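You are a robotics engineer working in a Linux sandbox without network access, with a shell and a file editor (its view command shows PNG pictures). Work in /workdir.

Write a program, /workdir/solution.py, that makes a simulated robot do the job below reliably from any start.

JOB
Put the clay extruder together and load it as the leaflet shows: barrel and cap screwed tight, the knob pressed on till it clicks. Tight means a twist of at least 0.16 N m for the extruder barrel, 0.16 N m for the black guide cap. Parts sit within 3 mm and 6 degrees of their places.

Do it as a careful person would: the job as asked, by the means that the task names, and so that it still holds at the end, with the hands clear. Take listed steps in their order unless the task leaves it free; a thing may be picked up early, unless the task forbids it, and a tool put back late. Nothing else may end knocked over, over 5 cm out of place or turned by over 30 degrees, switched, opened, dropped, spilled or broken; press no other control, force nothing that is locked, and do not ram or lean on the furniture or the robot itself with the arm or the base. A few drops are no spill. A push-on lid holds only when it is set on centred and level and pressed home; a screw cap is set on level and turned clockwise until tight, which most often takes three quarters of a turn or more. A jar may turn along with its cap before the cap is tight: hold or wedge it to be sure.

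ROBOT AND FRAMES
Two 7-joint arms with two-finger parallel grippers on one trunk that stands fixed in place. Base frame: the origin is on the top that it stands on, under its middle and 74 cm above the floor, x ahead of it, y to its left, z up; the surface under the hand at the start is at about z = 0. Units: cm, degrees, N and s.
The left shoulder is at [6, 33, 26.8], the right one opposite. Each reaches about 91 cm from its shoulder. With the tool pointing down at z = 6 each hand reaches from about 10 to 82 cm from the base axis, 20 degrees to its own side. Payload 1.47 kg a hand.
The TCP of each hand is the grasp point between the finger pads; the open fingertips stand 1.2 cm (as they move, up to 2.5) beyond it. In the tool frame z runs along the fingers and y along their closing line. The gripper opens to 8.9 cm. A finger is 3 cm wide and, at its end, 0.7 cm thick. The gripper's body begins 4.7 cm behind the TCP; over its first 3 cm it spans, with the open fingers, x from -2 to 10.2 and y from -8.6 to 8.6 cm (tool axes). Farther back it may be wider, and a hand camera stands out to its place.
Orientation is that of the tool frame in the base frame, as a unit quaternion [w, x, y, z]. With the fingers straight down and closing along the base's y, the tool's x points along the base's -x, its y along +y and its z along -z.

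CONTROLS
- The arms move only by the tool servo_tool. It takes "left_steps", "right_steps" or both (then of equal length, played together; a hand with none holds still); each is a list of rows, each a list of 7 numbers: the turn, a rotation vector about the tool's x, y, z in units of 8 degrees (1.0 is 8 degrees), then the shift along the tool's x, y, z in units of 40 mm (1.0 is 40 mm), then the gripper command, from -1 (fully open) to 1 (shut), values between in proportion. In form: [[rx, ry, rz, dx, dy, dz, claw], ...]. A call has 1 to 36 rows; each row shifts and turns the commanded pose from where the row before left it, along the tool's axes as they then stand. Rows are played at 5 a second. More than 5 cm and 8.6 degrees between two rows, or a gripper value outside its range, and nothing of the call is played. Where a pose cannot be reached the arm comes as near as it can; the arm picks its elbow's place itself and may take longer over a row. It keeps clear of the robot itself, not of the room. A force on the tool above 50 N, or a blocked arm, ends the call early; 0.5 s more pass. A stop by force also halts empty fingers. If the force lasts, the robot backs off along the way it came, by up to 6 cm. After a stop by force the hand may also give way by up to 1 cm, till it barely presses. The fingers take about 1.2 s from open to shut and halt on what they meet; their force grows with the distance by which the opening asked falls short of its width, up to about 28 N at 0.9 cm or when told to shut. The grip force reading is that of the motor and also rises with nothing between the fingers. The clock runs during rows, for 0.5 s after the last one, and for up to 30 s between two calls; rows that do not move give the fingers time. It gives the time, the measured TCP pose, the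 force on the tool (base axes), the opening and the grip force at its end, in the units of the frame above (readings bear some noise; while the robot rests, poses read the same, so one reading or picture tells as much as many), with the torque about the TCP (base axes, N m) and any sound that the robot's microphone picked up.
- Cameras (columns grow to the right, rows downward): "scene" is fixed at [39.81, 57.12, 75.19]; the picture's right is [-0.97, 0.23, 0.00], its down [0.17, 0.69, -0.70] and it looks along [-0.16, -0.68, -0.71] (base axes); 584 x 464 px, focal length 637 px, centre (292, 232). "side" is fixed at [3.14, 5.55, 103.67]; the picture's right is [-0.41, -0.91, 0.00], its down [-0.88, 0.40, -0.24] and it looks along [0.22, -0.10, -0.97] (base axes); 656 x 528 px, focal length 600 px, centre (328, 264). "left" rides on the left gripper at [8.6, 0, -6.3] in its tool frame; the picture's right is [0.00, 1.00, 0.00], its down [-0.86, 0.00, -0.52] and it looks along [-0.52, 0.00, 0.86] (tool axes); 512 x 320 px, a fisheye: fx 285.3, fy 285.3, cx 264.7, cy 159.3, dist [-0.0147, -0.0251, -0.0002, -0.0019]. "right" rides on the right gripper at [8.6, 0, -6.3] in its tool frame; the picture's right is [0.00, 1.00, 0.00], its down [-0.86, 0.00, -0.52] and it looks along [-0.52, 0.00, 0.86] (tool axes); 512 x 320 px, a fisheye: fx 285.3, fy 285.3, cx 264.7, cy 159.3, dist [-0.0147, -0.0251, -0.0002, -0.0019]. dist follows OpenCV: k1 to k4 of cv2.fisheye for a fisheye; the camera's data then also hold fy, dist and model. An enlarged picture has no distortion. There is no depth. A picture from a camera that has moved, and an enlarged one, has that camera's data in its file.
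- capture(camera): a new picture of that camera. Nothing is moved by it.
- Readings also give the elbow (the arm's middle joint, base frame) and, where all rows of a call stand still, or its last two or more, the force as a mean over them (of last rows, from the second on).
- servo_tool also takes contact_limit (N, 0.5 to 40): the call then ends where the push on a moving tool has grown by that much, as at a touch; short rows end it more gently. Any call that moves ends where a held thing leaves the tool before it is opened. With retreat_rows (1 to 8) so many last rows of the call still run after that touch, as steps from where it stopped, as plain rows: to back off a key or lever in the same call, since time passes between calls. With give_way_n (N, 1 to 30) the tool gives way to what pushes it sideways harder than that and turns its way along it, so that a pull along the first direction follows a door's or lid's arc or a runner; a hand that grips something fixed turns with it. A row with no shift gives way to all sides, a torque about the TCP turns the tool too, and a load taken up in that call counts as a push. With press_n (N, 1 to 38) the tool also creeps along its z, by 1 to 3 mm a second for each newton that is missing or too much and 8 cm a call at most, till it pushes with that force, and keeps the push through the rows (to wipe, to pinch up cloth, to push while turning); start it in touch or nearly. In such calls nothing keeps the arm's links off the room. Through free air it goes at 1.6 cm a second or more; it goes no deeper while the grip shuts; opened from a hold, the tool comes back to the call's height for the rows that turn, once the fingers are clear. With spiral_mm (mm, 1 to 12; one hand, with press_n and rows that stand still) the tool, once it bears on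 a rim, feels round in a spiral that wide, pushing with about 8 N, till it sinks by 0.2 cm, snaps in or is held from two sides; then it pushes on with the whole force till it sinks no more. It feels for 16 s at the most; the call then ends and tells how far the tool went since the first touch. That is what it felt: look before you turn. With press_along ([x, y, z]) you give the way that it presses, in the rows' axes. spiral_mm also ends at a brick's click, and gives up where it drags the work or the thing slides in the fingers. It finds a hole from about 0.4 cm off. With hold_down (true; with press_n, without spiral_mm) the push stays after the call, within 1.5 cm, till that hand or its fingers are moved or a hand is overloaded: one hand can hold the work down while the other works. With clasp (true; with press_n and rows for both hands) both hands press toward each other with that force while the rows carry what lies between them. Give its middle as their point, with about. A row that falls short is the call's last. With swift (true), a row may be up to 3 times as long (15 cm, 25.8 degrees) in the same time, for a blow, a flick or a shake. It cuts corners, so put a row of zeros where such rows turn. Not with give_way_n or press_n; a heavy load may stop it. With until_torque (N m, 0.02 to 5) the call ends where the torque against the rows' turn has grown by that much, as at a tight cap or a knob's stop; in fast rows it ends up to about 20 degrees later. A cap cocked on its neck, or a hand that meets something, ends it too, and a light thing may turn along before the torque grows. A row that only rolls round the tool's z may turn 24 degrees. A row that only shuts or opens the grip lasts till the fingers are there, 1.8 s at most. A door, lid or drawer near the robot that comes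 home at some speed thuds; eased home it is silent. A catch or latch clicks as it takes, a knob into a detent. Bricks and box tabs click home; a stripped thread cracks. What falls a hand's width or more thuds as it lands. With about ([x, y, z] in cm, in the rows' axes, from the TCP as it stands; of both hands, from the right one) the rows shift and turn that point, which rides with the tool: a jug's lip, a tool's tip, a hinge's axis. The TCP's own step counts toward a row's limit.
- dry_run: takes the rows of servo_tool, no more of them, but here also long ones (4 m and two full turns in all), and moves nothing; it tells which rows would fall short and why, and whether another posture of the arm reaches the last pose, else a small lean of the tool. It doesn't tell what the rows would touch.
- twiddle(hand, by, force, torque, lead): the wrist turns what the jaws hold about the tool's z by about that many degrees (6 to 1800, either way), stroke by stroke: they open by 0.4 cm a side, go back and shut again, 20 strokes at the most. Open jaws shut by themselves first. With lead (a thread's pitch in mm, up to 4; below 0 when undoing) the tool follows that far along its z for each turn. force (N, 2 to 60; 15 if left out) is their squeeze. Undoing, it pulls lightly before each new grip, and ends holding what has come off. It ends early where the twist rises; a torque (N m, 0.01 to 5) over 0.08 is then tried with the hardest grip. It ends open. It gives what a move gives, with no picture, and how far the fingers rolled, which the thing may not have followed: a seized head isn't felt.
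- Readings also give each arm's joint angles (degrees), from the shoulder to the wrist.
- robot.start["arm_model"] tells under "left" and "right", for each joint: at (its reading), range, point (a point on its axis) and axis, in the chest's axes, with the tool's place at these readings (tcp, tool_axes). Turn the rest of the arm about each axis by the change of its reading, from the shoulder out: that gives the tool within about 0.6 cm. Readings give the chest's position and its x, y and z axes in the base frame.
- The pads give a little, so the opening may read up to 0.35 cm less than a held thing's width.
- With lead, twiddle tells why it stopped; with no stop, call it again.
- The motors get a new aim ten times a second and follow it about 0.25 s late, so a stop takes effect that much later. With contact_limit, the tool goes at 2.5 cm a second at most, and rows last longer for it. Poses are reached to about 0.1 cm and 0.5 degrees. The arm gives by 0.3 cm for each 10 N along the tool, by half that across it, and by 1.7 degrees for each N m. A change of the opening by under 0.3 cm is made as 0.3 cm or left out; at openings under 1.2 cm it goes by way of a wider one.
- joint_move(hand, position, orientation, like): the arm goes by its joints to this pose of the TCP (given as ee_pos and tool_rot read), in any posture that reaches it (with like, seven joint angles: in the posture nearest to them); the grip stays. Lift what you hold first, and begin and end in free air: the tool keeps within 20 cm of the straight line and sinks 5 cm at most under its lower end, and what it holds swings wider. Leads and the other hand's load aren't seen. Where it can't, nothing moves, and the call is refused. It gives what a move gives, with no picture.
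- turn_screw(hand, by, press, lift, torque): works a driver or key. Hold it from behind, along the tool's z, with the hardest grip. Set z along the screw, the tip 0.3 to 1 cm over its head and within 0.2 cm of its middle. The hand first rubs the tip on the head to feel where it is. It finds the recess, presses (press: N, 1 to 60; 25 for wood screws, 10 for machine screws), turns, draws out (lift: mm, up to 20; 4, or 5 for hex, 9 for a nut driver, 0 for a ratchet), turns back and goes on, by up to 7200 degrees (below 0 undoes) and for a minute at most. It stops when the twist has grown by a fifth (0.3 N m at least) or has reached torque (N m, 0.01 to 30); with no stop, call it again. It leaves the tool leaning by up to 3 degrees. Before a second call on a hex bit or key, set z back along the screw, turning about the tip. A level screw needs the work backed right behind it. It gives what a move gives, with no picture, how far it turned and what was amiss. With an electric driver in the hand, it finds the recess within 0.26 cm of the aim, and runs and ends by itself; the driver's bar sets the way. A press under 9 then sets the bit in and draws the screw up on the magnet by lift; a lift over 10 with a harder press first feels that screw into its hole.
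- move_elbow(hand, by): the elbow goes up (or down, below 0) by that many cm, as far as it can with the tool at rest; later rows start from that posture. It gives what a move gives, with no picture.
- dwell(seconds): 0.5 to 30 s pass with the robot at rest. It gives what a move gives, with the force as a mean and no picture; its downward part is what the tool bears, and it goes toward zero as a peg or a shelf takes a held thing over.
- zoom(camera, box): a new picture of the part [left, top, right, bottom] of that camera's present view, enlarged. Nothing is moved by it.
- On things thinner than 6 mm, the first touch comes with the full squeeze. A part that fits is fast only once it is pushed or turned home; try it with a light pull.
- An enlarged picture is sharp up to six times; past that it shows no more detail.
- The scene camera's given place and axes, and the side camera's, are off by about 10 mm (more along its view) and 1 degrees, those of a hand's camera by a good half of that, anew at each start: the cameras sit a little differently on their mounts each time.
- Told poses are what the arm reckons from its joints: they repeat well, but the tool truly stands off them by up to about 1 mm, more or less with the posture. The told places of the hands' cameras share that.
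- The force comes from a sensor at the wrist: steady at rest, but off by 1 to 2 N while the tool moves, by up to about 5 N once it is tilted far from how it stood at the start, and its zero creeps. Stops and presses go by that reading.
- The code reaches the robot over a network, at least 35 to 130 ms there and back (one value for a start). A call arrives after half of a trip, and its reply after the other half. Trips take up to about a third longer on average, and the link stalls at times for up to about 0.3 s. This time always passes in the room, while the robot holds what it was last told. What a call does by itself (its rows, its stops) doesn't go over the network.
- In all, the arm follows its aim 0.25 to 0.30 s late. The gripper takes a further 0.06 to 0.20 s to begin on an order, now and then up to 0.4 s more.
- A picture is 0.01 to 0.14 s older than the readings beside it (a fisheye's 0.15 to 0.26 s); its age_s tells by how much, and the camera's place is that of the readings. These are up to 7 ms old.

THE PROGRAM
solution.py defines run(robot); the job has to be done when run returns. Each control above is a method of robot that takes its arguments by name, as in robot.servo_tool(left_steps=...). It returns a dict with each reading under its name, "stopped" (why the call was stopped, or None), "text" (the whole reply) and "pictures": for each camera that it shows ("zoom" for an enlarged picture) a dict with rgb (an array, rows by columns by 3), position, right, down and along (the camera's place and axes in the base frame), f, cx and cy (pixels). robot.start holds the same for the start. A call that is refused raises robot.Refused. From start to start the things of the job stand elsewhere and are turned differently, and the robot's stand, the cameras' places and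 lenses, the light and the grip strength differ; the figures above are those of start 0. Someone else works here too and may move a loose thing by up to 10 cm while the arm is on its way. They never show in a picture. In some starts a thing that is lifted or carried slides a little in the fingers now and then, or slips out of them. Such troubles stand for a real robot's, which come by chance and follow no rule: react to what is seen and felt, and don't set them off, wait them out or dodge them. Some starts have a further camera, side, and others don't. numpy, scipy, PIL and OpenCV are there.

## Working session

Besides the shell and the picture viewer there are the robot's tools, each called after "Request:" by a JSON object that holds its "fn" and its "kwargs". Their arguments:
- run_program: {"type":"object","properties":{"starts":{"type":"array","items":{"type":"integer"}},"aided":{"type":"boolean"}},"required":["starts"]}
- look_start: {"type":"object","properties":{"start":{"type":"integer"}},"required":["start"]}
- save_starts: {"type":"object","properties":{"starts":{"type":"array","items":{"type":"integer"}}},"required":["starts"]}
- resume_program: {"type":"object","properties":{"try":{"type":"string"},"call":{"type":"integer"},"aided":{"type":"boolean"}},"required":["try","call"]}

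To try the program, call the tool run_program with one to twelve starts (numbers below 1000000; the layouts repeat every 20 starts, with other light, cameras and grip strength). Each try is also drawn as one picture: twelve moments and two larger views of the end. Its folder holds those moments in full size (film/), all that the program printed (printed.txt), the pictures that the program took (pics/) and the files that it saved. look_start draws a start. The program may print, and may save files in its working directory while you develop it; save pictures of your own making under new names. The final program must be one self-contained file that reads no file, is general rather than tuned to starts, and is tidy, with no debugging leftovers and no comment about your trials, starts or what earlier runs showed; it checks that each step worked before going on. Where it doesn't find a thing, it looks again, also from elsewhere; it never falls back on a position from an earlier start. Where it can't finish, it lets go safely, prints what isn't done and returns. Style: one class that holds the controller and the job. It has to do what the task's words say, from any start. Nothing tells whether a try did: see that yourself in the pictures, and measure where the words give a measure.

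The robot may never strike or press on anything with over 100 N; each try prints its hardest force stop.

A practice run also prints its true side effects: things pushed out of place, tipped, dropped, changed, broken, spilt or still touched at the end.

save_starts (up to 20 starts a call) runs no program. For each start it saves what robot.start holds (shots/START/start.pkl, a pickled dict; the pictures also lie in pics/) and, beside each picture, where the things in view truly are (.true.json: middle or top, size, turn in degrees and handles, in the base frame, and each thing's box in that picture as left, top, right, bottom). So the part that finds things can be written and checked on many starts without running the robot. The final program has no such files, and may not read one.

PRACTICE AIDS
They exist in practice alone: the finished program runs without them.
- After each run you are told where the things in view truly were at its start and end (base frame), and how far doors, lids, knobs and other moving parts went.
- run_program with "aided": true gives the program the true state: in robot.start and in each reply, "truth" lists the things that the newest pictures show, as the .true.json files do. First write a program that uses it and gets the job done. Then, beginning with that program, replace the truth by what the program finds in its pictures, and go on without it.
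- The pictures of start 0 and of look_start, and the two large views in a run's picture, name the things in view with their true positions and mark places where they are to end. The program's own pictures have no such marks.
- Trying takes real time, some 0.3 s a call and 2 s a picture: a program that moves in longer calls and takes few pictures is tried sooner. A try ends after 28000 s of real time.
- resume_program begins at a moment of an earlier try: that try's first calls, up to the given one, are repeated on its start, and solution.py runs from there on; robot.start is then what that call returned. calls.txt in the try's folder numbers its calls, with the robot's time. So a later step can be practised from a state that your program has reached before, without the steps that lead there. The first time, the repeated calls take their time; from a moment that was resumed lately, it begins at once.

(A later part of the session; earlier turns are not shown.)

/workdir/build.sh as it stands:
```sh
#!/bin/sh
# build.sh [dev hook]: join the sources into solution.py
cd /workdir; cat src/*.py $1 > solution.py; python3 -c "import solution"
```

```bash
cd /workdir && cat src/d_vision.py
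```

```text
    # ---- pictures ----

    def read_mount(self, hand):
        """A hand's camera in its tool frame: its x is the picture's right, its z the line of sight."""
        picture = self.robot.start["pictures"][hand]
        axes = Rotation.from_matrix(np.c_[picture["right"], picture["down"], picture["along"]])
        return np.linalg.inv(self.tool(hand)) @ pose(picture["position"], axes.as_rotvec(degrees=True))

    def view(self, hand, picture):
        """A hand camera's picture, with its lens and what the robot then hid."""
        bodies = [TRUNK_SPHERES, MAST_SPHERES] + [self.body(side) for side in HANDS]
        bodies += [[(*arm.foot, 6.4) for arm in self.arms.values()]]
        return SimpleNamespace(hand=hand, tool=self.tool(hand), opening=self.opening(hand), bodies=np.vstack(bodies),
                               image=cv2.GaussianBlur(picture["rgb"].astype(np.float32), (0, 0), 0.8),
                               focal=np.array([picture["f"], picture.get("fy", picture["f"])]),
                               centre=np.array([picture["cx"], picture["cy"]]) - 0.5,
                               dist=picture["dist"] if picture.get("model") == "fisheye" else None)

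    def capture(self, hand):
        return self.view(hand, self.call("capture", camera=hand)["pictures"][hand])

    def zoom(self, hand, points):
        """An enlarged picture round these points."""
        lens = self.lenses[hand]
        pixels = self.project(lens, apply(np.linalg.inv(self.tool(hand) @ self.mounts[hand]), points))
        size = np.array(lens.image.shape[1::-1])
        half = np.clip(0.55 * np.ptp(pixels, axis=0).max() + 10, 43, size.min() / 2)
        middle = np.clip((pixels.min(axis=0) + pixels.max(axis=0)) / 2, half, size - half)
        box = np.r_[middle - half, middle + half].round().astype(int).tolist()
        return self.view(hand, self.call("zoom", camera=hand, box=box)["pictures"]["zoom"])

    def eye(self, view):
        """Where the camera stood."""
        return view.tool @ self.mounts[view.hand]

    @staticmethod
    def project(view, points):
        """Pixels of points that are given in the camera's frame."""
        if view.dist is None:
            return points[..., :2] / np.maximum(points[..., 2:], 0.1) * view.focal + view.centre
        span = np.maximum(np.hypot(points[..., :1], points[..., 1:2]), 1e-9)
        angle = np.minimum(np.arctan2(span, points[..., 2:]), 1.4)
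        bent = angle * np.polyval([*view.dist[::-1], 1], angle ** 2)
        return points[..., :2] * bent / span * view.focal + view.centre

    def sight_lines(self, view):
        """For each pixel of a wide picture, its direction in the base frame."""
        if view.hand not in self.rays:
            rows, columns = np.indices(view.image.shape[:2])
            flat = (np.dstack([columns, rows]) - view.centre) / view.focal
            bent = np.maximum(np.linalg.norm(flat, axis=2, keepdims=True), 1e-9)
            angles = np.linspace(0, 1.4, 300)
            angle = np.interp(bent, angles * np.polyval([*view.dist[::-1], 1], angles ** 2), angles)
            self.rays[view.hand] = np.dstack([flat / bent * np.sin(angle), np.cos(angle)])
        return (self.rays[view.hand] @ self.eye(view)[:3, :3].T).astype(np.float32)

    @staticmethod
    def hidden(points, eye, faces, skin=0.02):
        """Which points are hidden from the eye by a convex solid, less a skin."""
        height = points @ faces[:, :3].T + faces[:, 3] + skin
        rise = (eye - points) @ faces[:, :3].T
        crossing = -height / np.where(np.abs(rise) < 1e-9, 1e-9, rise)
        return (np.where(rise < 0, crossing, 0).max(axis=-1).clip(0)
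                < np.where(rise >= 0, crossing, 1).min(axis=-1).clip(None, 1))

    # ---- fitting outlines ----

    def screens(self, view, others=()):
        """The fingers and these (name, pose), as convex solids in the camera's frame."""
        tip, pad = fingertip(view.opening), view.opening / 2
        finger = np.array([(x, y, z) for x in (-1.8, 1.8) for y, z in
                           ((pad - 0.15, tip + 0.2), (pad + 1.1, tip + 0.2), (pad - 0.15, tip - 7), (pad + 3.5, tip - 7))])
        tool = np.linalg.inv(self.mounts[view.hand])
        solids = [ConvexHull(apply(tool, finger * [1, side, 1])).equations for side in (1, -1)]
        for name, at in others:
            solids += [(faces - [0, 0, 0, 0.15]) @ np.linalg.inv(at) @ self.eye(view) for faces in PARTS[name].faces]
        return solids

    def outline(self, view, part, local, screens):
        """Visible points along a part's outlines (in its own frame), their pixels and their normals."""
        eye = np.linalg.inv(local)[:3, 3]
        found = []
        for index, piece in enumerate(part.pieces + part.marks):
            pixels = self.project(view, apply(local, piece))
            ring = cv2.convexHull(pixels.astype(np.float32), returnPoints=False)[:, 0]
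            ring = np.r_[ring, ring[0]]
            sides = np.diff(pixels[ring], axis=0)
            lengths = np.linalg.norm(sides, axis=1) + 1e-9
            ends = np.r_[0, np.cumsum(lengths)]
            spots = np.arange(1, ends[-1], np.clip(ends[-1] / 40, 2, 6))
            side = np.searchsorted(ends, spots) - 1
            share = ((spots - ends[side]) / lengths[side])[:, None]
            points = piece[ring[side]] * (1 - share) + piece[ring[side + 1]] * share
            seen = np.ones(len(points), bool)
            for faces in part.faces[:index] + part.faces[index + 1:] + [faces @ local for faces in screens]:
                seen &= ~self.hidden(points, eye, faces)
            found.append(np.c_[points, sides[side, ::-1] * [1, -1] / lengths[side, None]][seen])
        points, normals = np.hsplit(np.vstack(found), [3])
        pixels = self.project(view, apply(local, points))
        inside = ((pixels > 4) & (pixels < np.array(view.image.shape[1::-1]) - 5)).all(axis=1)
        return points[inside], pixels[inside], normals[inside]

    @staticmethod
    def edges(view, pixels, normals, reach):
        """How far along each normal the picture's nearest strong edge lies, and its weight."""
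        steps = np.arange(-reach - 1.5, reach + 1.6, 0.5)
        lines = pixels[:, None] + steps[:, None] * normals[:, None]
        beside = normals[:, None, ::-1] * [1.5, -1.5]
        colours = sum(cv2.remap(view.image, (lines + side * beside).astype(np.float32), None, cv2.INTER_LINEAR,
                                borderMode=cv2.BORDER_REPLICATE) for side in (-1, 0, 1)) / 3
        slope = np.linalg.norm((colours[:, 2:] - colours[:, :-2]) @ TINTS * (1.6, 1.6, 0.7), axis=2)
        steps = steps[1:-1]
        peak = (slope * np.exp(-0.5 * (steps / reach) ** 2))[:, 1:-1].argmax(axis=1) + 1
        before, top, after = (slope[np.arange(len(peak)), peak + shift] for shift in (-1, 0, 1))
        real = (top >= before) & (top >= after) & (top > 2.5)
        offsets = steps[peak] + 0.25 * real * (before - after) / np.minimum(before - 2 * top + after, -1e-6)
        return offsets, np.minimum(top / 8, 1) * real

    def fit(self, part, views, screens, place, values, spreads, reach):
        """Adjust values till the part's outlines lie on the pictures' edges.

        place(values, index) is the part's pose in that view's camera frame; spreads say how far
        from zero each value is likely to be, and reach (cm) how far off the outline may start.
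        Gives the values and the share of the outline that lies on an edge.
        """
        values, spreads = np.array(values, float), np.array(spreads, float)
        free = np.flatnonzero(spreads)
        stiffness = np.diag(spreads[free] ** -2.0)
        for shrink in (1, 0.8, 0.6, 0.4, 0.25, 0.15, 0.1):
            rows = []
            for index, view in enumerate(views):
                local = place(values, index)
                points, pixels, normals = self.outline(view, part, local, screens[index])
                if len(points) < 8:
                    continue
                scale = view.focal[0] / np.linalg.norm(apply(local, points), axis=1).mean()
                window = np.clip(reach * shrink * scale, 2.0, 40.0)
                offsets, weights = self.edges(view, pixels, normals, window)
                nudged = np.array([place(values + 1e-3 * step, index) for step in np.eye(len(values))[free]])
                slopes = ((self.project(view, apply(nudged, points)) - pixels) * normals).sum(axis=2).T / 1e-3
                rows.append(np.c_[offsets, weights, np.full((len(points), 2), (window, max(0.03 * scale, 1.0))), slopes])
            if not rows:
                return values, 0.0
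            rows = np.vstack(rows)
            offsets, weights, windows, slack = rows[:, :4].T
            slopes, misses = rows[:, 4:], np.zeros(len(rows))
            for _ in range(8):
                trust = 0.1 * weights / (1 + (misses / np.maximum(windows / 4, 0.7)) ** 2) ** 2
                step = np.linalg.solve(slopes.T @ (slopes * trust[:, None]) + stiffness,
                                       slopes.T @ (trust * offsets) - stiffness @ values[free])
                misses = offsets - slopes @ step
            values[free] += step
        return values, float(np.mean((np.abs(misses) < slack) & (weights > 0)))

    def refine(self, name, view, at, spreads, reach, others=(), axes=None):
        """A thing's pose as one picture shows it, and how well it fits.

        spreads: how far it may shift along and turn about the given axes (the base's if none).
        """
        centre = moved(np.eye(4) if axes is None else pose(turn=turn_of(axes)),
                       apply(at, UP[None] * PARTS[name].height / 2)[0])
        own, camera = np.linalg.inv(centre) @ at, np.linalg.inv(self.eye(view)) @ centre
        values, quality = self.fit(PARTS[name], [view], [self.screens(view, others)],
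                                   lambda values, _: camera @ pose(values[:3], values[3:]) @ own,
                                   np.zeros(6), spreads, reach)
        return centre @ pose(values[:3], values[3:]) @ own, quality

    # ---- finding things by colour and shape ----

    def label(self, view):
        """Name the colour of each pixel of a wide picture; UNSEEN where the table is hidden."""
        lines = view.lines = self.sight_lines(view)
        eye = self.eye(view)[:3, 3]
        ground = eye - lines * eye[2] / np.minimum(lines[..., 2:], -1e-3)
        middle, span = (0, 90) if self.stand is None or self.leaflet is None else (self.stand[:3, 3], WORK_RADIUS)
        free = (ground[..., 0] > -6) & (np.linalg.norm(ground - middle, axis=2) < span) & (view.image.max(axis=2) > 4)
        spans = view.bodies[:, :3] - eye
        distances = np.linalg.norm(spans, axis=1)
        sines = (view.bodies[:, 3] + 0.15 + 0.008 * distances) / distances
        for span, distance, sine in zip(spans, distances, sines):
            if sine < 0.9:
                free &= lines @ (span / distance).astype(np.float32) < np.sqrt(1 - sine ** 2)
        if self.leaflet is not None:
            faces = ConvexHull(apply(self.leaflet, LEAFLET)).equations
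            free[free] = ~self.hidden(ground[free], eye, faces, -0.6)
        view.colours = np.full(free.shape, UNSEEN)
        if free.sum() > 1000:
            tints = np.log(view.image + 8) @ TINTS
            warmth = tints[..., 0] - tints[..., 1]
            wood = (free & (np.abs(warmth - np.percentile(warmth[free], 80)) < 0.2)).astype(np.float32)[..., None]
            sums = cv2.resize(np.dstack([tints * wood, wood]), None, fx=0.125, fy=0.125, interpolation=cv2.INTER_AREA)
            sums = cv2.GaussianBlur(sums, (0, 0), 3) + 0.02 * sums.mean(axis=(0, 1))
            tints -= cv2.resize(sums[..., :3] / sums[..., 3:], free.shape[::-1])
            distances = (((tints[free, None] - COLOURS[:, 1:]) * np.float32([1, 1, 0.3])) ** 2).sum(axis=2)
            view.colours[free] = COLOURS[distances.argmin(axis=1), 0]
        return view.colours

    def silhouette(self, view, name, at):
        """The window of a picture round a thing, and for each of its pieces each pixel's distance (cm) outside it."""
        local = np.linalg.inv(self.eye(view)) @ at
        hulls = [cv2.convexHull(self.project(view, apply(local, piece)).astype(np.float32))[:, 0]
                 for piece in PARTS[name].pieces]
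        scale = view.focal[0] / np.linalg.norm(local[:3, 3])
        size = view.image.shape[1::-1]
        low = np.clip(np.vstack(hulls).min(axis=0) - 1.2 * scale, 0, np.subtract(size, 1)).astype(int)
        high = np.clip(np.vstack(hulls).max(axis=0) + 1.2 * scale + 2, low + 1, size).astype(int)
        distances = []
        for hull in hulls:
            inside = np.zeros((high - low)[::-1], np.uint8)
            cv2.fillConvexPoly(inside, (16 * (hull - low)).astype(np.int32), 1, shift=4)
            inward, outward = (cv2.distanceTransform(mask, cv2.DIST_L2, 3).clip(0, 999) for mask in (inside, 1 - inside))
            distances.append((outward - inward + inside) / scale)
        in_frame = np.mean(((np.vstack(hulls) > 0) & (np.vstack(hulls) < size)).all(axis=1))
        return np.s_[low[1]:high[1], low[0]:high[0]], np.array(distances), in_frame

    def overlap(self, name, view, at):
        """How well a thing's colour fills its silhouette and no more, how much of it shows, and a better pose."""
        part = PARTS[name]
        window, distances, in_frame = self.silhouette(view, name, at)
        colours, distance = view.colours[window], distances[:part.coloured].min(axis=0)
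        seen = (colours != UNSEEN) & (distances[part.coloured:].min(axis=0, initial=1) > 0)
        alike = seen & (colours == part.colour) & (distance < 1.2)
        inside = seen & (distance < -0.05)
        if name == "barrel" and (alike & inside).any():  # its walls mirror the wood, and its bore is dark
            hull = cv2.convexHull(np.argwhere(alike & inside)[:, ::-1].astype(np.int32))
            alike |= seen & (cv2.fillConvexPoly(np.zeros(alike.shape, np.uint8), hull, 1) > 0) & (colours <= BLACK)
        shown = in_frame * np.mean(colours[distance < 0.4] != UNSEEN) if inside.any() else 0.0
        if not (alike.any() and inside.any()):
            return 0.0, shown, at
        depth = apply(at, part.pieces[0]).mean(axis=0)[2] - self.eye(view)[2, 3]
        here, there = (view.lines[window][mask].mean(axis=0) for mask in (inside, alike))
        better = moved(at, (there / there[2] - here / here[2]) * depth)
        return (inside & alike).sum() / (inside | alike & (distance > 0.15)).sum(), shown, better

    def judge(self, name, views, at, thorough=False):
        """How well the pictures bear out a thing at about this pose (None if none shows it), and its pose."""
        verdicts = []
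        for view in views:
            score, shown, there = self.overlap(name, view, self.overlap(name, view, at)[2])
            if shown > 0.5:
                if thorough and score > 0.3:
                    there, quality = self.refine(name, view, there, (1, 1, 0, 0, 0, 10), 0.7)
                    score = 0.7 * self.overlap(name, view, there)[0] + 0.3 * quality
                verdicts.append((score, shown ** 6 * 2500 / np.sum((self.eye(view) - at)[:3, 3] ** 2), there))
        if not verdicts:
            return None, at
        scores, weights, poses = zip(*verdicts)
        return np.dot(scores, weights) / (np.sum(weights) + 0.02), poses[np.argmax(np.power(scores, 4) * weights)]

    @staticmethod
    def ways_to_lie(name, eye, line, anyhow):
        """Every pose in which a thing may lie with its middle on a line of sight, and how unusual each is."""
        part = PARTS[name]
        middle = UP * np.vstack(part.pieces[:part.coloured])[:, 2].max() / 2
        for index, (tilt, height) in enumerate(part.rests if anyhow else part.rests[:1]):
            for yaw in (0,) if part.round and tilt % 180 == 0 else range(0, 180 if name == "dish" else 360, 12):
                at = pose(UP * height, (0, 0, yaw)) @ pose(turn=(0, tilt, 0))
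                away = eye - apply(at, middle[None])[0]
                yield moved(at, away - line * away[2] / line[2]), 0.06 * (index > 0)

    def spot(self, name, views, anyhow=False):
        """The best match for a thing on the table in some wide pictures, as (score, pose)."""
        part = PARTS[name]
        size = np.prod(np.ptp(np.vstack(part.pieces[:part.coloured]), axis=0)[:2])
        guesses = []
        for view in views:
            eye = self.eye(view)[:3, 3]
            mask = cv2.morphologyEx((view.colours == part.colour).astype(np.uint8), cv2.MORPH_OPEN, np.ones((3, 3)))
            _, _, boxes, centres = cv2.connectedComponentsWithStats(mask)
            for box, (column, row) in zip(boxes[1:], centres[1:].astype(int)):
                distance = (1.2 - eye[2]) / view.lines[row, column, 2]
                if not 0.2 < box[4] * (distance / view.focal[0]) ** 2 / size < 3:
                    continue
                tried = []
                for at, oddness in self.ways_to_lie(name, eye, view.lines[row, column], anyhow):
                    match, shown, at = self.overlap(name, view, self.overlap(name, view, at)[2])
                    tried.append(((match - oddness) * min(shown + 0.1, 1), oddness, at))
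                guesses += sorted(tried, key=lambda guess: -guess[0])[:3]
        hits = [(0.0, None)]
        for match, oddness, at in sorted(guesses, key=lambda guess: -guess[0])[:8]:
            if match > 0.4:
                score, at = self.judge(name, views, at, thorough=True)
                hits.append(((score or 0.0) - oddness, at))
        return max(hits, key=lambda hit: hit[0])

    def find_leaflet(self, views):
        """Place the leaflet by its pale face and the wood before and beside it, if these pictures show it."""
        def face(sideways, upward):
            return np.array([(0.47 * v, u, 0.88 * v) for u in sideways for v in upward])

        front, sides = np.linspace(-19, 19, 9), (-1, 1)
        pale = np.vstack([face(front, (0.8, 2.5)), face(20.2 * np.array(sides), (2, 4, 6, 8, 11, 14))])
        wood = np.vstack([face(front, (0,)) - (0.8, 0, 0), face(front, (0,)) - (2.5, 0, 0),
                          face(21.8 * np.array(sides), (0, 2, 4)), face(23.5 * np.array(sides), (0, 2, 4))])
        probes, signs = np.vstack([pale, wood]), np.r_[np.ones(len(pale)), -np.ones(len(wood))]
        known, self.leaflet = self.leaflet, None
        maps = [np.pad((colours == PALE) * 1.0 - (colours == WOOD), 1) for colours in map(self.label, views)]
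        best = np.array([46.0, 0.0, 0.0])
        for spans, counts in (((18, 36, 54), (19, 25, 19)), ((2, 4, 6), (9, 13, 9))):
            grid = np.stack(np.meshgrid(*map(np.linspace, best - spans, best + spans, counts)), axis=-1).reshape(-1, 3)
            turned = (probes[:, 0] + 1j * probes[:, 1]) * np.exp(1j * np.radians(grid[:, 2:]))
            points = np.dstack([turned.real + grid[:, :1], turned.imag + grid[:, 1:2], turned.real * 0 + probes[:, 2]])
            votes = 0
            for view, signed in zip(views, maps):
                pixels = self.project(view, apply(np.linalg.inv(self.eye(view)), points)) + 1.5
                columns, rows = np.moveaxis(np.clip(pixels, 0, np.array(signed.shape[::-1]) - 1).astype(int), -1, 0)
                votes = votes + signed[rows, columns] * signs
            scores = np.clip(votes, -1.5, 1.5).mean(axis=1) / 1.5
            best = grid[scores > scores.max() - 0.005 * (counts[0] < 10) - 1e-9].mean(axis=0)
        self.leaflet = pose((*best[:2], 0), (0, 0, best[2])) if scores.max() > 0.6 else known

    def update(self, views, anyhow=True):
        """Bring what is known of the loose things into line with these wide pictures."""
        def strike(name, at):
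            for view in views:
                window, distances, _ = self.silhouette(view, name, at)
                view.colours[window][distances.min(axis=0) < 0.4] = UNSEEN

        def find(name):
            score, at = self.spot(name, views, anyhow)
            if at is not None and name in self.things:  # it takes a good match near by to overrule what is known
                score -= 0.12 + (np.linalg.norm((at - self.things[name])[:3, 3]) > 16)
            return score, at

        for view in views:
            self.label(view)
        for name, at in [("stand", self.stand), *self.fitted.items()]:
            strike(name, at)
        settled = [*self.fitted, *(load.name for load in self.loads.values() if load is not None)]
        for name, at in self.things.items():
            if (self.judge(name, views, at)[0] or 0) > 0.5:
                settled.append(name)
        for name in set(settled) & set(self.things):
            strike(name, self.things[name])
        hits = {name: find(name) for name in LOOSE if name not in settled}
        while hits:
            name = max(hits, key=lambda name: hits[name][0])
            score, at = hits.pop(name)
            self.trace("spotted", name, score, at)
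            if score > 0.55:
                self.things[name] = at
                strike(name, at)
                hits.update({other: find(other) for other in hits if PARTS[other].colour == PARTS[name].colour})
```

```bash
cd /workdir && cat src/e_look.py
```

```text
    # ---- looking round ----

    def reach(self, hand, plans):
        """Take the arm to the first of these plans that it has a route to; gives that plan's index."""
        for _, index, posture in plans[:6]:
            if self.travel(hand, posture):
                return index
        raise Trouble(f"the {hand} arm finds no way there")

    def look(self, hand, point, distance, yaw=0, tilts=(25, 10)):
        """A wide picture of a point from about that distance, with the hand turned as near to yaw as may be."""
        paths, costs = [], []
        for turn, (rank, tilt) in product(range(-180, 180, 20), enumerate(tilts)):
            tool = downward((0, 0, 0), yaw + turn, tilt)
            camera = tool @ self.mounts[hand]
            paths.append([moved(tool, point - camera[:3, 3] - distance * camera[:3, 2])])
            costs.append(rank + abs(turn) / 15)
        self.reach(hand, self.rank(hand, paths, costs, self.hand_spheres(self.opening(hand), self.loads[hand])))
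        self.rest()
        return self.capture(hand)

    def look_round(self, stations, done):
        """Wide pictures from these (hand, x, y, yaw) in turn, till done(pictures) is true."""
        views = []
        for hand, x, y, yaw in stations:
            try:
                views.append(self.look(hand, np.array([x, y, 0.0]), 50, yaw))
            except Trouble:
                continue
            if done(views):
                break
        return views

    def find_fixtures(self, views):
        """Look for the leaflet and the stand in these pictures; tells whether both are found."""
        if len(views) > 1:
            self.find_leaflet(views)
            for view in views:
                self.label(view)
            score, stand = self.spot("stand", views)
            self.stand = stand if score > 0.6 else None
        return self.leaflet is not None and self.stand is not None

    def calibrate(self, hand):
        """Learn from the bare stand how a hand's camera sits, and where this arm reckons the stand to be."""
        stand, middle = PARTS["stand"], apply(self.stand, np.array([[-1.0, 0, 3]]))[0]
        wides, closes, errors, told = [], [], [], self.mounts[hand]
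        for aside, distance, yaw in ((0, 28, 0), (0, 24, 70), (0, 24, -70), (0, 26, -160),
                                     (11, 22, 0), (-11, 22, 0), (0, 18, 0)):
            wides.append(self.look(hand, middle + (0, aside, 0), distance, yaw, (0, 12)))
            self.label(wides[-1])
            at = self.judge("stand", wides[-1:], self.stand, thorough=True)[1]
            close = self.zoom(hand, apply(at, stand.corners))
            at, quality = self.refine("stand", close, at, (1, 1, 1, 1, 1, 2), 0.6)
            if quality > 0.3:
                closes.append(close)
                error = np.linalg.inv(self.stand) @ at
                errors += [*error[:3, 3], *turn_of(error)]
        if len(closes) < 4:
            raise Trouble(f"the {hand} camera does not make out the stand")

        def place(values, index):
            """values: how far off are the camera, the stand, the tool in all postures, and each single posture."""
            mount, at, lean, own = (pose(*values[6 * k:6 * k + 6].reshape(2, 3)) for k in (0, 1, 2, 3 + index))
            tool = closes[index].tool.copy()
            tool[:3, :3] = lean[:3, :3] @ tool[:3, :3]
            return np.linalg.inv(tool @ told @ mount) @ self.stand @ own @ at

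        spreads = np.r_[[0.6] * 6, 2, 2, 0.05, 0, 0, 3, 0, 0, 0, 0.4, 0.4, 0, [0.03] * len(errors)]
        values = np.r_[np.zeros(18), errors]
        for reach in (0.3, 0.15):
            values, quality = self.fit(stand, closes, [self.screens(close) for close in closes], place, values,
                                       spreads, reach)
            self.mounts[hand] = told @ pose(values[:3], values[3:6])
        self.stand = self.stands[hand] = self.stand @ pose(values[6:9], values[9:12])
        self.trace("calibrated", hand, quality, values)
        return wides

    def survey(self):
        """Find the leaflet, the stand and the loose things, and calibrate both hands' cameras."""
        for hand in HANDS:
            self.move(hand, moved(self.tool(hand), UP * max(34 - self.tool(hand)[2, 3], 0)))
        self.park("right")
        views = self.look_round(STATIONS["left"] + STATIONS["right"], self.find_fixtures)
        if self.leaflet is None or self.stand is None:
            raise Trouble("the leaflet or the stand is nowhere to be seen")
        self.update(views, anyhow=False)
        views += self.calibrate("left")
        views += self.look_round(STATIONS["right"][:2], lambda views: False)
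        views += self.calibrate("right")
        self.find_leaflet(views)
        self.things = {}
        self.update(views, anyhow=False)

    def search(self, name):
        """Look all over the table for a thing that is not where it was."""
        def found(views):
            self.update(views[-1:])
            return name in self.things

        first = self.busy or "left"
        self.look_round(STATIONS[first] + STATIONS[OTHER[first]], found)
        if name not in self.things:
            raise Trouble(f"the {name} is nowhere to be seen")

    def trace(self, *words):
        pass
```

```bash
cd /workdir && cat src/f_handle.py
```

```text
    # ---- taking and setting down ----

    @staticmethod
    def grips(name, at, tilts):
        """Ways to grip a thing at a pose, as (tool pose, the thing's pose, cost)."""
        part, standing = PARTS[name], at[2, 2] > 0.9
        tip = fingertip(part.width)
        spot = np.array([[0, 0, part.pinch + 0.5 if standing else part.waist]])
        if name == "dish":  # by the end that stays clear of the stand's ring
            spot[0, 0] = -3.6
            choices = [(at @ pose(turn=(0, 0, end)), heading(at[:, 0]) + turn) for end in (0, 180) for turn in (0, 180)]
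        elif abs(at[2, 2]) > 0.9:
            choices = [(at, yaw) for yaw in range(0, 360, 15)]
        else:
            choices = [(at, heading(at[:, 2]) + turn) for turn in (0, 180)]
        found = []
        for (there, yaw), tilt in product(choices, tilts):
            sine, cosine = np.sin(np.radians(tilt)), np.cos(np.radians(tilt))
            tool = downward(apply(there, spot)[0], yaw, tilt)
            tool = tool @ pose((1.2 * sine, 0, 0.5 - tip) if standing else (0, 0, 1.2 - tip))
            tool = moved(tool, UP * max(0.25 + tip * cosine + 1.55 * abs(sine) - tool[2, 3], 0))
            found.append((tool, there, abs((yaw + 180) % 360 - 180) / 120 + abs(tilt) / 30))
        return found

    def plan_grips(self, name, at, tilts, least):
        """Grips that an arm can make with that much room to spare, best first."""
        grips = self.grips(name, at, tilts)
        paths = [[moved(tool, UP * height) for height in DESCENT] for tool, _, _ in grips]
        spheres = self.hand_spheres(PARTS[name].width + LEEWAY)
        plans = []
        for hand in HANDS:
            for cost, index, posture in self.rank(hand, paths, [grip[2] for grip in grips], spheres, [name], least):
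                tool, there, _ = grips[index]
                load = SimpleNamespace(name=name, pose=np.linalg.inv(tool) @ there)
                plans.append(SimpleNamespace(cost=cost + 1.5 * (hand != self.busy), hand=hand, tool=tool, load=load,
                                             posture=posture))
        return sorted(plans, key=lambda plan: plan.cost)

    def plan_rests(self, hand, load, standing):
        """Ways to stand or lay a held thing on a free spot, as (plans, the thing's poses)."""
        name = load.name
        grid = np.array([(x, y, 0.0) for x in range(16, 50, 3) for y in range(-36, 37, 3)])
        free = self.gaps(hand, grid[:, None] + UP, np.zeros(1), [name], floor=-50)
        here = self.things.get(name, self.tool(hand))[:3, 3]
        spots = grid[np.argsort(np.maximum(12 - free, 0) + 0.08 * np.linalg.norm(grid - here, axis=1))[:24:3]]
        rests = [(index * 0.2, at) for index, spot in enumerate(spots) for at in self.ways_to_rest(name, spot, standing)]
        costs, rests = zip(*rests)
        paths = [[moved(rest, UP * (height + 0.1)) @ np.linalg.inv(load.pose) for height in DESCENT] for rest in rests]
        spheres = self.hand_spheres(PARTS[name].width + LEEWAY, load)
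        plans = self.rank(hand, paths, costs, spheres, [name], least=0.6, tries=60)
        if not standing:  # it has to lie so that the next grip can stand it up
            plans = list(islice((plan for plan in plans[:24] if self.plan_grips(name, rests[plan[1]], (45,), 2.0)), 3))
        return plans, rests

    @staticmethod
    def ways_to_rest(name, spot, standing):
        part = PARTS[name]
        tilt, height = (0, 0) if standing else next(rest for rest in part.rests if rest[0] % 180)
        for yaw in range(0, 360, 30):
            at = pose(spot + UP * height, (0, 0, yaw)) @ pose(turn=(0, tilt, 0))
            yield moved(at, -at[:3, 2] * part.height / 2 * [1, 1, 0])

    def choose_grip(self, name):
        """Grips from straight above if the thing stands and there is room; else grips to set it down better."""
        at = self.things[name]
        if at[2, 2] > 0.9:
            options = [((0,), None, 0.2), ((15, -15, 30, -30, 45), True, 0.2)]
        else:
            options = [((45, 35, 55, -35), True, 1.0), ((0, 15, -15, 30, -30, 45), False, 0.2)]
        for tilts, standing, least in options:
            plans = self.plan_grips(name, at, tilts, least)
            if standing is not None:
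                plans = list(islice((plan for plan in plans[:12] if self.plan_rests(plan.hand, plan.load, standing)[0]), 3))
            if plans:
                return plans
        raise Trouble(f"no grip reaches the {name}")

    def approach(self, name):
        """Bring a hand over a thing, till the thing is seen to lie as the grip supposes; gives the grip."""
        for _ in range(5):
            if name not in self.things:
                self.search(name)
            plans = self.choose_grip(name)
            plan = next((plan for plan in plans[:6] if self.travel(plan.hand, plan.posture)), None)
            if plan is None:
                raise Trouble(f"no arm finds a way to the {name}")
            self.set_opening(plan.hand, PARTS[name].width + LEEWAY)
            before, view = self.things[name], self.capture(plan.hand)
            self.update([view])
            self.label(view)
            match, self.things[name] = self.judge(name, [view], self.things[name], thorough=True)
            self.trace("hover", name, plan, match)
            if (match or 0) < 0.5:
                del self.things[name]
            elif self.near(name, self.things[name], before):
                path = [moved(self.regrip(plan)[0], UP * height) for height in DESCENT]
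                if self.rank(plan.hand, [path], [0], self.hand_spheres(self.opening(plan.hand)), [name], least=0.1):
                    return plan
        raise Trouble(f"the {name} does not stay where it is seen")

    @staticmethod
    def near(name, at, other):
        """Whether two poses of a thing fill nearly the same space."""
        spheres = PARTS[name].spheres[:, :3]
        return np.linalg.norm(apply(at, spheres)[:, None] - apply(other, spheres), axis=2).min(axis=1).max() < 1.5

    def regrip(self, plan):
        """The grip like the one planned, for the thing's pose as now known."""
        name = plan.load.name
        at = self.things[name]
        tilt = np.degrees(np.arcsin(plan.tool[2, 0]))
        grips = self.grips(name, at, (tilt,))
        return min(grips, key=lambda grip: np.abs(grip[0] - plan.tool).sum())[:2]

    def inspect(self, hand, name, at, spreads=(0.5, 0.5, 0.02, 0, 0, 5), reach=0.5):
        """A thing's pose from an enlarged picture, and how well it fits."""
        view = self.zoom(hand, apply(at, PARTS[name].corners))
        others = [(other, there) for other, there in {**self.things, **self.fitted}.items() if other != name]
        starts = [at @ pose(turn=(0, 0, yaw)) for yaw in range(0, 90, 15)] if name == "die" else [at]
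        fits = [self.refine(name, view, start, spreads, reach, others) for start in starts]
        self.trace("inspect", name, view, *max(fits, key=lambda fit: fit[1]))
        return max(fits, key=lambda fit: fit[1])

    def take(self, name):
        """Pick a thing up; gives the hand that holds it."""
        part = PARTS[name]
        plan = self.approach(name)
        hand, (tool, at) = plan.hand, self.regrip(plan)
        top = apply(at, part.corners)[:, 2].max()
        lowest = apply(tool, np.array([(side * 1.55, 0, fingertip(part.width)) for side in (-1, 1)]))[:, 2].min()
        self.move(hand, moved(tool, UP * (top + 1 - lowest)), contact_limit=10)
        self.things[name], quality = self.inspect(hand, name, at)
        if quality < 0.3 or not self.near(name, self.things[name], at):
            raise Trouble(f"the {name} is not under the hand")
        tool, at = self.regrip(plan)
        self.move(hand, moved(tool, UP * (top + 0.5 - lowest)))
        self.move(hand, tool, stride=0.4, contact_limit=5)
        self.set_opening(hand, 0)
        del self.things[name]
        if abs(self.opening(hand) + 0.15 - part.width) > 0.35:
            raise Trouble(f"the fingers missed the {name}")
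        miss = (np.linalg.inv(tool) @ self.tool(hand))[:3, 3] * [1, 0, 1]  # the fingers centre what they grip
        self.loads[hand] = SimpleNamespace(name=name, pose=moved(np.linalg.inv(tool) @ at, -miss))
        self.move(hand, moved(tool, UP * HOVER), stride=1.5)
        self.feel(hand)
        return hand

    def feel(self, hand, view=None):
        """Measure how the hand now holds its load."""
        load = self.loads[hand]
        part = PARTS[load.name]
        if abs(self.opening(hand) + 0.15 - part.width) > 0.5:
            raise Trouble(f"the {load.name} has slipped out")
        view = view or self.zoom(hand, apply(self.tool(hand) @ load.pose, part.corners))
        spin = 3 if load.name == "die" else 0.3
        fits = []
        for slid, reach in ((0.05, 0.1), (0.4, 0.5)):
            spreads = (slid, 0.05, slid, 0.3, 15 * slid, spin)
            at, quality = self.refine(load.name, view, view.tool @ load.pose, spreads, reach, axes=view.tool)
            fits.append((quality - slid / 3, np.linalg.inv(view.tool) @ at))
        self.trace("feel", hand, view, load.pose, fits)
        quality, load.pose = max(fits, key=lambda fit: fit[0])
        if quality < 0.3:
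            raise Trouble(f"the {load.name} is not seen in the fingers")

    def sink(self, hand, goal, stride, limit):
        """Take the tool slowly toward a pose till it pushes with limit; gives how far it is left above it."""
        stopped = self.head_for(hand, goal, stride, contact_limit=limit)
        self.trace("sink", hand, goal, stopped)
        return self.tool(hand)[2, 3] - goal[2, 3]

    def let_go(self, hand, rise):
        """Open the fingers and lift the hand off its load."""
        load, self.loads[hand] = self.loads[hand], None
        self.set_opening(hand, PARTS[load.name].width + LEEWAY)
        self.move(hand, moved(self.aims[hand], UP * rise), stride=1.5)

    def set_down(self, hand):
        """Stand the held thing on a free spot of the table, or else lay it there."""
        load = self.loads[hand]
        plans, rests = self.plan_rests(hand, load, standing=True)
        if not plans and len(PARTS[load.name].rests) > 1:
            plans, rests = self.plan_rests(hand, load, standing=False)
        rest = rests[self.reach(hand, plans)]
        self.rest()
        self.feel(hand)
        goal = rest @ np.linalg.inv(load.pose)
        self.move(hand, moved(goal, UP * 0.6), stride=1.5, contact_limit=10)
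        if self.sink(hand, moved(goal, UP * -0.3), 0.06, 3) > 0.7:
            raise Trouble(f"something is under the {load.name}")
        self.things[load.name] = rest
        self.let_go(hand, HOVER)

    def fetch(self, name):
        """Get a thing into a hand that holds it from above; gives the hand."""
        for _ in range(4):
            hand = self.take(name)
            if self.loads[hand].pose[2, 2] < -np.cos(np.radians(8)):
                return hand
            self.set_down(hand)
        raise Trouble(f"the {name} cannot be taken from above")
```

```bash
cd /workdir && cat src/g_job.py; cat dev/hook.py dev/res.sh dev/ed.py tmp/tr.sh
```

```text
    # ---- the job ----

    def present(self, hand, base, seats, ways):
        """Carry the load over its place and line it up with the base part that takes it.

        seats are the load's possible poses in the stand's frame, ways the offsets by which it
        may get there. Gives the tool's poses along the way chosen.
        """
        load, stand = self.loads[hand], self.stands[hand]
        choices = [[moved(seat, offset) for offset in way] for seat, way in product(seats, ways)]
        paths = stand @ np.array(choices) @ np.linalg.inv(load.pose)
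        costs = [abs(heading(-path[0, :, 0])) / 60 + index % len(ways) * 0.5 for index, path in enumerate(paths)]
        plans = self.rank(hand, paths, costs, self.hand_spheres(self.opening(hand), load), ["stand"])
        way = np.array(choices[self.reach(hand, plans)])
        self.rest()
        under = stand if base == "stand" else stand @ np.linalg.inv(self.stand) @ self.fitted[base]
        corners = apply(under, PARTS[base].corners)
        held = apply(self.tool(hand) @ load.pose, PARTS[load.name].corners)
        view = self.zoom(hand, np.vstack([held, corners[corners[:, 2] > corners[:, 2].max() - 2.2]]))
        self.feel(hand, view)
        others = [(name, at) for name, at in self.fitted.items() if name != base and name not in ENCLOSED]
        seen, quality = self.refine(base, view, under, (0.08, 0.08, 0.02, 0, 0, 0), 0.25,
                                    others + [(load.name, self.tool(hand) @ load.pose)])
        self.trace("base", base, view, under, seen, quality)
        return stand @ way @ np.linalg.inv(load.pose)

    def present_round(self, hand, base, mouth, step=15):
        """Line the load up just over the mouth's height; gives the tool's pose with the load's foot at that height."""
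        seats = [pose((0, 0, mouth), (0, 0, yaw)) for yaw in range(0, 360, step)]
        way = self.present(hand, base, seats, [[UP * 5, UP * 2.5, UP * 0]])
        self.move(hand, moved(way[-1], UP * 0.4), stride=1.0)
        return way[-1]

    def check(self, hand, name, seat):
        """See that a part sits at its place, and note it as fitted."""
        stand = self.stands[hand]
        at, quality = self.inspect(hand, name, stand @ seat, (0.2, 0.2, 0.2, 2, 2, 5), 0.3)
        self.fitted[name] = self.stand @ np.linalg.inv(stand) @ at
        self.trace("check", name, np.linalg.inv(stand) @ at, quality)

    def fit_dish(self, hand):
        seat = pose((-1.92, 0, 0.8))
        ways = [[(x, y, 8.5), (x, y, 4), (x, y, height), (x, 0, height), (x, 0, 0.7), (-0.8, 0, 0.7), (0, 0, 0.1)]
                for x, y, height in ((-7.4, 0, 0.8), (-1.2, 6.6, 1.0), (-1.2, -6.6, 1.0))]
        way = self.present(hand, "stand", [seat], ways)
        for tool in way[2:-1]:
            self.move(hand, tool, stride=0.5, contact_limit=6)
        self.sink(hand, moved(way[-2], UP * -1.3), 0.08, 2.5)
        self.move(hand, moved(self.aims[hand], UP * 0.1))
        self.sink(hand, moved(self.aims[hand], self.stand[:3, 0] * 1.4), 0.08, 3)
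        self.let_go(hand, 10)
        self.check(hand, "dish", seat)

    def fit_die(self, hand):
        mouth = self.present_round(hand, "stand", 6.9, 90)
        self.sink(hand, moved(mouth, UP * -0.75), 0.06, 3)
        self.let_go(hand, 6)
        self.check(hand, "die", pose((0, 0, 6.33)))

    def screw(self, hand):
        for _ in range(4):
            reply = self.call("twiddle", hand=hand, by=720, force=20, torque=0.26, lead=2.0)
            if reply["stopped"]:
                break
        self.aims[hand] = self.tool(hand)

    def fit_barrel(self, hand):
        mouth = self.present_round(hand, "stand", 7.75)
        self.sink(hand, moved(mouth, UP * -2), 0.08, 4)
        self.screw(hand)
        self.let_go(hand, 6)
        self.check(hand, "barrel", pose((0, 0, 6.0)))

    def fit_plug(self, hand):
        name = self.loads[hand].name
        mouth = self.present_round(hand, "barrel", 14.0)
        self.sink(hand, moved(mouth, UP * -0.9), 0.06, 3)
        self.let_go(hand, 4)
        self.check(hand, name, pose((0, 0, 7.72 if name == "brown plug" else 10.14)))

    def fit_plunger(self, hand):
        mouth = self.present_round(hand, "barrel", 14.0)
        self.sink(hand, moved(mouth, UP * -1.9), 0.06, 3)
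        self.let_go(hand, 6)
        self.check(hand, "plunger", pose((0, 0, 12.56)))

    def fit_cap(self, hand):
        mouth = self.present_round(hand, "plunger", 19.4)
        self.sink(hand, moved(mouth, UP * -6.8), 0.1, 3)
        self.snapshot("cap_on")
        self.screw(hand)
        self.let_go(hand, 8)
        self.check(hand, "cap", pose((0, 0, 12.85)))

    def fit_knob(self, hand):
        mouth = self.present_round(hand, "plunger", 19.4)
        self.sink(hand, moved(mouth, UP * -1.2), 0.05, 3)

    def assemble(self):
        self.survey()
        self.trace("surveyed")
        self.fit_dish(self.fetch("dish"))
        self.fit_die(self.fetch("die"))
        self.fit_barrel(self.fetch("barrel"))


def run(robot):
    Extruder(robot).assemble()


# ---------------- practice hook ----------------
import pickle, time, traceback, sys
np.set_printoptions(precision=2, suppress=True, linewidth=200)
NAMES={'catch dish':'dish','red die':'die','brown clay plug':'brown plug','white clay plug':'white plug','plunger':'plunger','extruder barrel':'barrel','black guide cap':'cap','orange palm knob':'knob','green die':'green die','yellow die':'yellow die','clay extruder leaflet':'leaflet'}
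def _v(T): return f"{T[:3,3]} {turn_of(T).round(1)}"
def _mid(n,T): return apply(T,UP[None]*PARTS[n].height/2)[0]
class Dev(Extruder):
    LOUD=False
    def __init__(self,robot):
        self.lines=[]; self.truth={}; self.scores={}; self.n=0; self.log=[]; self.t0=time.time()
        super().__init__(robot)
    def say(self,*a):
        line=f"[{self.n} {self.state['time']:.0f}s] "+' '.join(str(x) for x in a); self.lines.append(line)
        if self.LOUD: print(line)
    def call(self,control,**a):
        self.n+=1
        r=super().call(control,**a)
        for t in r.get('truth') or []:
            if t['name'] in NAMES: self.truth[NAMES[t['name']]]=t
        extra={k:v for k,v in r.items() if not k.startswith(('left_','right_','chest')) and k not in('text','time','pictures','truth') and v is not None and not any(w in k for w in('taken','joints allow','times; it'))}
        h=a.get('hand') or ('left' if 'left_steps' in a else 'right' if 'right_steps' in a else None)
        if h and control!='joint_move':
            T=np.linalg.inv(self.stands[h])@self.tool(h) if h in self.stands else self.tool(h)
            self.say('  ~',control[:5],h[0],len(a.get(h+'_steps',[])),T[:3,3],f'yaw {heading(T[:,1])-90:.1f}',T[:2,2]*57.3,'F',r[h+'_ft_force'],r[h+'_wrist_torque'],'o',r[h+'_opening'],r[h+'_grasp_force'],{k:str(v)[:200] for k,v in extra.items() if not k.startswith('stopped in')} or '')
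        elif extra: self.say('   ',control,extra)
        return r
    def view(self,hand,picture):
        v=super().view(hand,picture); v.n=self.n; v.rgb=picture['rgb']; return v
    def tr(self,n,at):
        t=self.truth.get(n)
        return '' if t is None else f"err {_mid(n,at)-t['centre']} true z {t['centre'][2]} tilt {t['tilt']} yaw {t['yaw']} vs {heading(at[:,0]):.0f}"
    def keep(self,tag,view,**k):
        self.log.append(dict(tag=tag,view={a:b for a,b in vars(view).items() if a not in('image','lines','colours')},mounts=dict(self.mounts),truth=dict(self.truth),things=dict(self.things),fitted=dict(self.fitted),stand=self.stand,leaflet=self.leaflet,**k))
    def update(self,views,anyhow=True):
        for v in views: self.keep('update',v,many=len(views))
        self.scores={}; super().update(views,anyhow)
    def trace(self,tag,*w):
        if tag=='calibrated': self.say(tag,w[0],f'q {w[1]:.2f} mount',w[2][:6],'stand',_v(self.stand),'lean',w[2][15:17])
        elif tag=='surveyed':
            self.say(tag,'leaflet',_v(self.leaflet),' '.join(f"{n[:3]} {self.scores.get(n,0):.2f}"+('/MISS' if n not in self.things else f"/{np.linalg.norm(_mid(n,self.things[n])-self.truth[n]['centre']):.1f}" if n in self.truth else '') for n in LOOSE))
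        elif tag=='hover':
            n,p,m=w; self.say(tag,n,p.hand,f'cost {p.cost:.1f} yaw {heading(p.tool[:,1])-90:.0f} tilt {np.degrees(np.arcsin(p.tool[2,0])):.0f} score {m or 0:.2f}',self.tr(n,self.things[n]) if n in self.things else 'MISS')
        elif tag=='inspect': n,v,at,q=w; self.keep(tag,v,name=n,at=at); self.say(tag,n,f'q {q:.2f}',self.tr(n,at))
        elif tag=='spotted':
            n,sc,at=w; self.scores[n]=sc
            if sc>0.55 and n in self.things: self.say('MOVED',n,f'{sc:.2f}',self.things[n][:3,3],'->',at[:3,3],self.tr(n,at))
        elif tag=='feel':
            h,v,a,fits=w; n=self.loads[h].name; q,b=max(fits,key=lambda f:f[0]); self.keep(tag,v,name=n,at=v.tool@b,prior=a)
            self.say(tag,n,f'q {fits[0][0]:.2f} {fits[1][0]:.2f} open {self.opening(h)} d',_mid(n,b)-_mid(n,a),turn_of(b@np.linalg.inv(a)).round(1),'mid',_mid(n,b),self.tr(n,self.tool(h)@b))
        elif tag=='base': n,v,a,b,q=w; self.keep(tag,v,name=n,at=b,prior=a); self.say(tag,n,f'q {q:.2f} d',(b-a)[:3,3])
        elif tag=='sink':
            h,g,s=w; L=self.loads[h]
            self.say(tag,'left',(self.tool(h)-g)[:3,3],'foot',(np.linalg.inv(self.stands[h])@self.tool(h)@L.pose)[:3,3] if L else '','F',self.state[h+'_ft_force'],self.state[h+'_wrist_torque'])
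        elif tag=='check': self.say(tag,w[0],_v(w[1]),f'q {w[2]:.2f}')
        else: self.say(tag,*w)
    def fetch(self,name):
        self.snapshot(name.replace(' ','_')); h=super().fetch(name); self.snapshot(name.replace(' ','_')+'_held'); return h
    def restore(self,path):
        vars(self).update(pickle.load(open(path,'rb')))
    def head_for(self,hand,goal,stride,**o):
        r=super().head_for(hand,goal,stride,**o)
        if not r: self.lines[-1]+=f" miss {(self.tool(hand)-goal)[:3,3]}"
        return r
    def snapshot(self,name):
        self.say('SNAPSHOT',name)
        pickle.dump({k:v for k,v in vars(self).items() if k not in('robot','log','lines','rays','state','t0')},open(f'snap_{name}.pkl','wb'))
    def finish(self):
        self.say(f'real {time.time()-self.t0:.0f}s')
        pickle.dump(self.log,open('log.pkl','wb')); open('trace.txt','w').write('\n'.join(self.lines)+'\n')
def run(robot):
    e=Dev(robot)
    try: e.assemble(); e.snapshot('end')
    except Exception: e.say(traceback.format_exc()[-1500:]); print(e.lines[-1][-400:])
    finally: e.finish()
#!/bin/bash
# res.sh RUN SNAP body.py : build a solution that restores a snapshot and runs body(e)
cd /workdir; d=$(ls -d runs/$1* | head -1)
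cat dev/hook.py $3 > dev/probe.py
cat >> dev/probe.py <<EOF
def run(robot):
    e=Dev.__new__(Dev); e.robot=robot; e.state=robot.start; e.lines=[]; e.log=[]; e.rays={}; e.t0=time.time()
    e.restore('/workdir/$d/snap_$2.pkl')
    try: body(e); e.snapshot('end')
    except Exception: e.say(traceback.format_exc()[-1200:]); print(e.lines[-1][-300:])
    finally: e.finish()
EOF
./build.sh dev/probe.py; echo $d; grep "SNAPSHOT $2\$" $d/trace.txt
def sub(p,*pairs):
    p='/workdir/'+p; s=open(p).read()
    for a,b in pairs:
        assert s.count(a)==1,(p,s.count(a),a)
        s=s.replace(a,b)
    open(p,'w').write(s)
def cut(p,a,b,new):
    p='/workdir/'+p; s=open(p).read()
    i=s.index(a); j=s.index(b,i) if b else len(s)
    open(p,'w').write(s[:i]+new+s[j:])
#!/bin/sh
# tr.sh RUN [from-pattern] : trace without per-call lines
grep -v '  ~ ' /workdir/runs/$1*/trace.txt | cut -c1-${2:-200}
```

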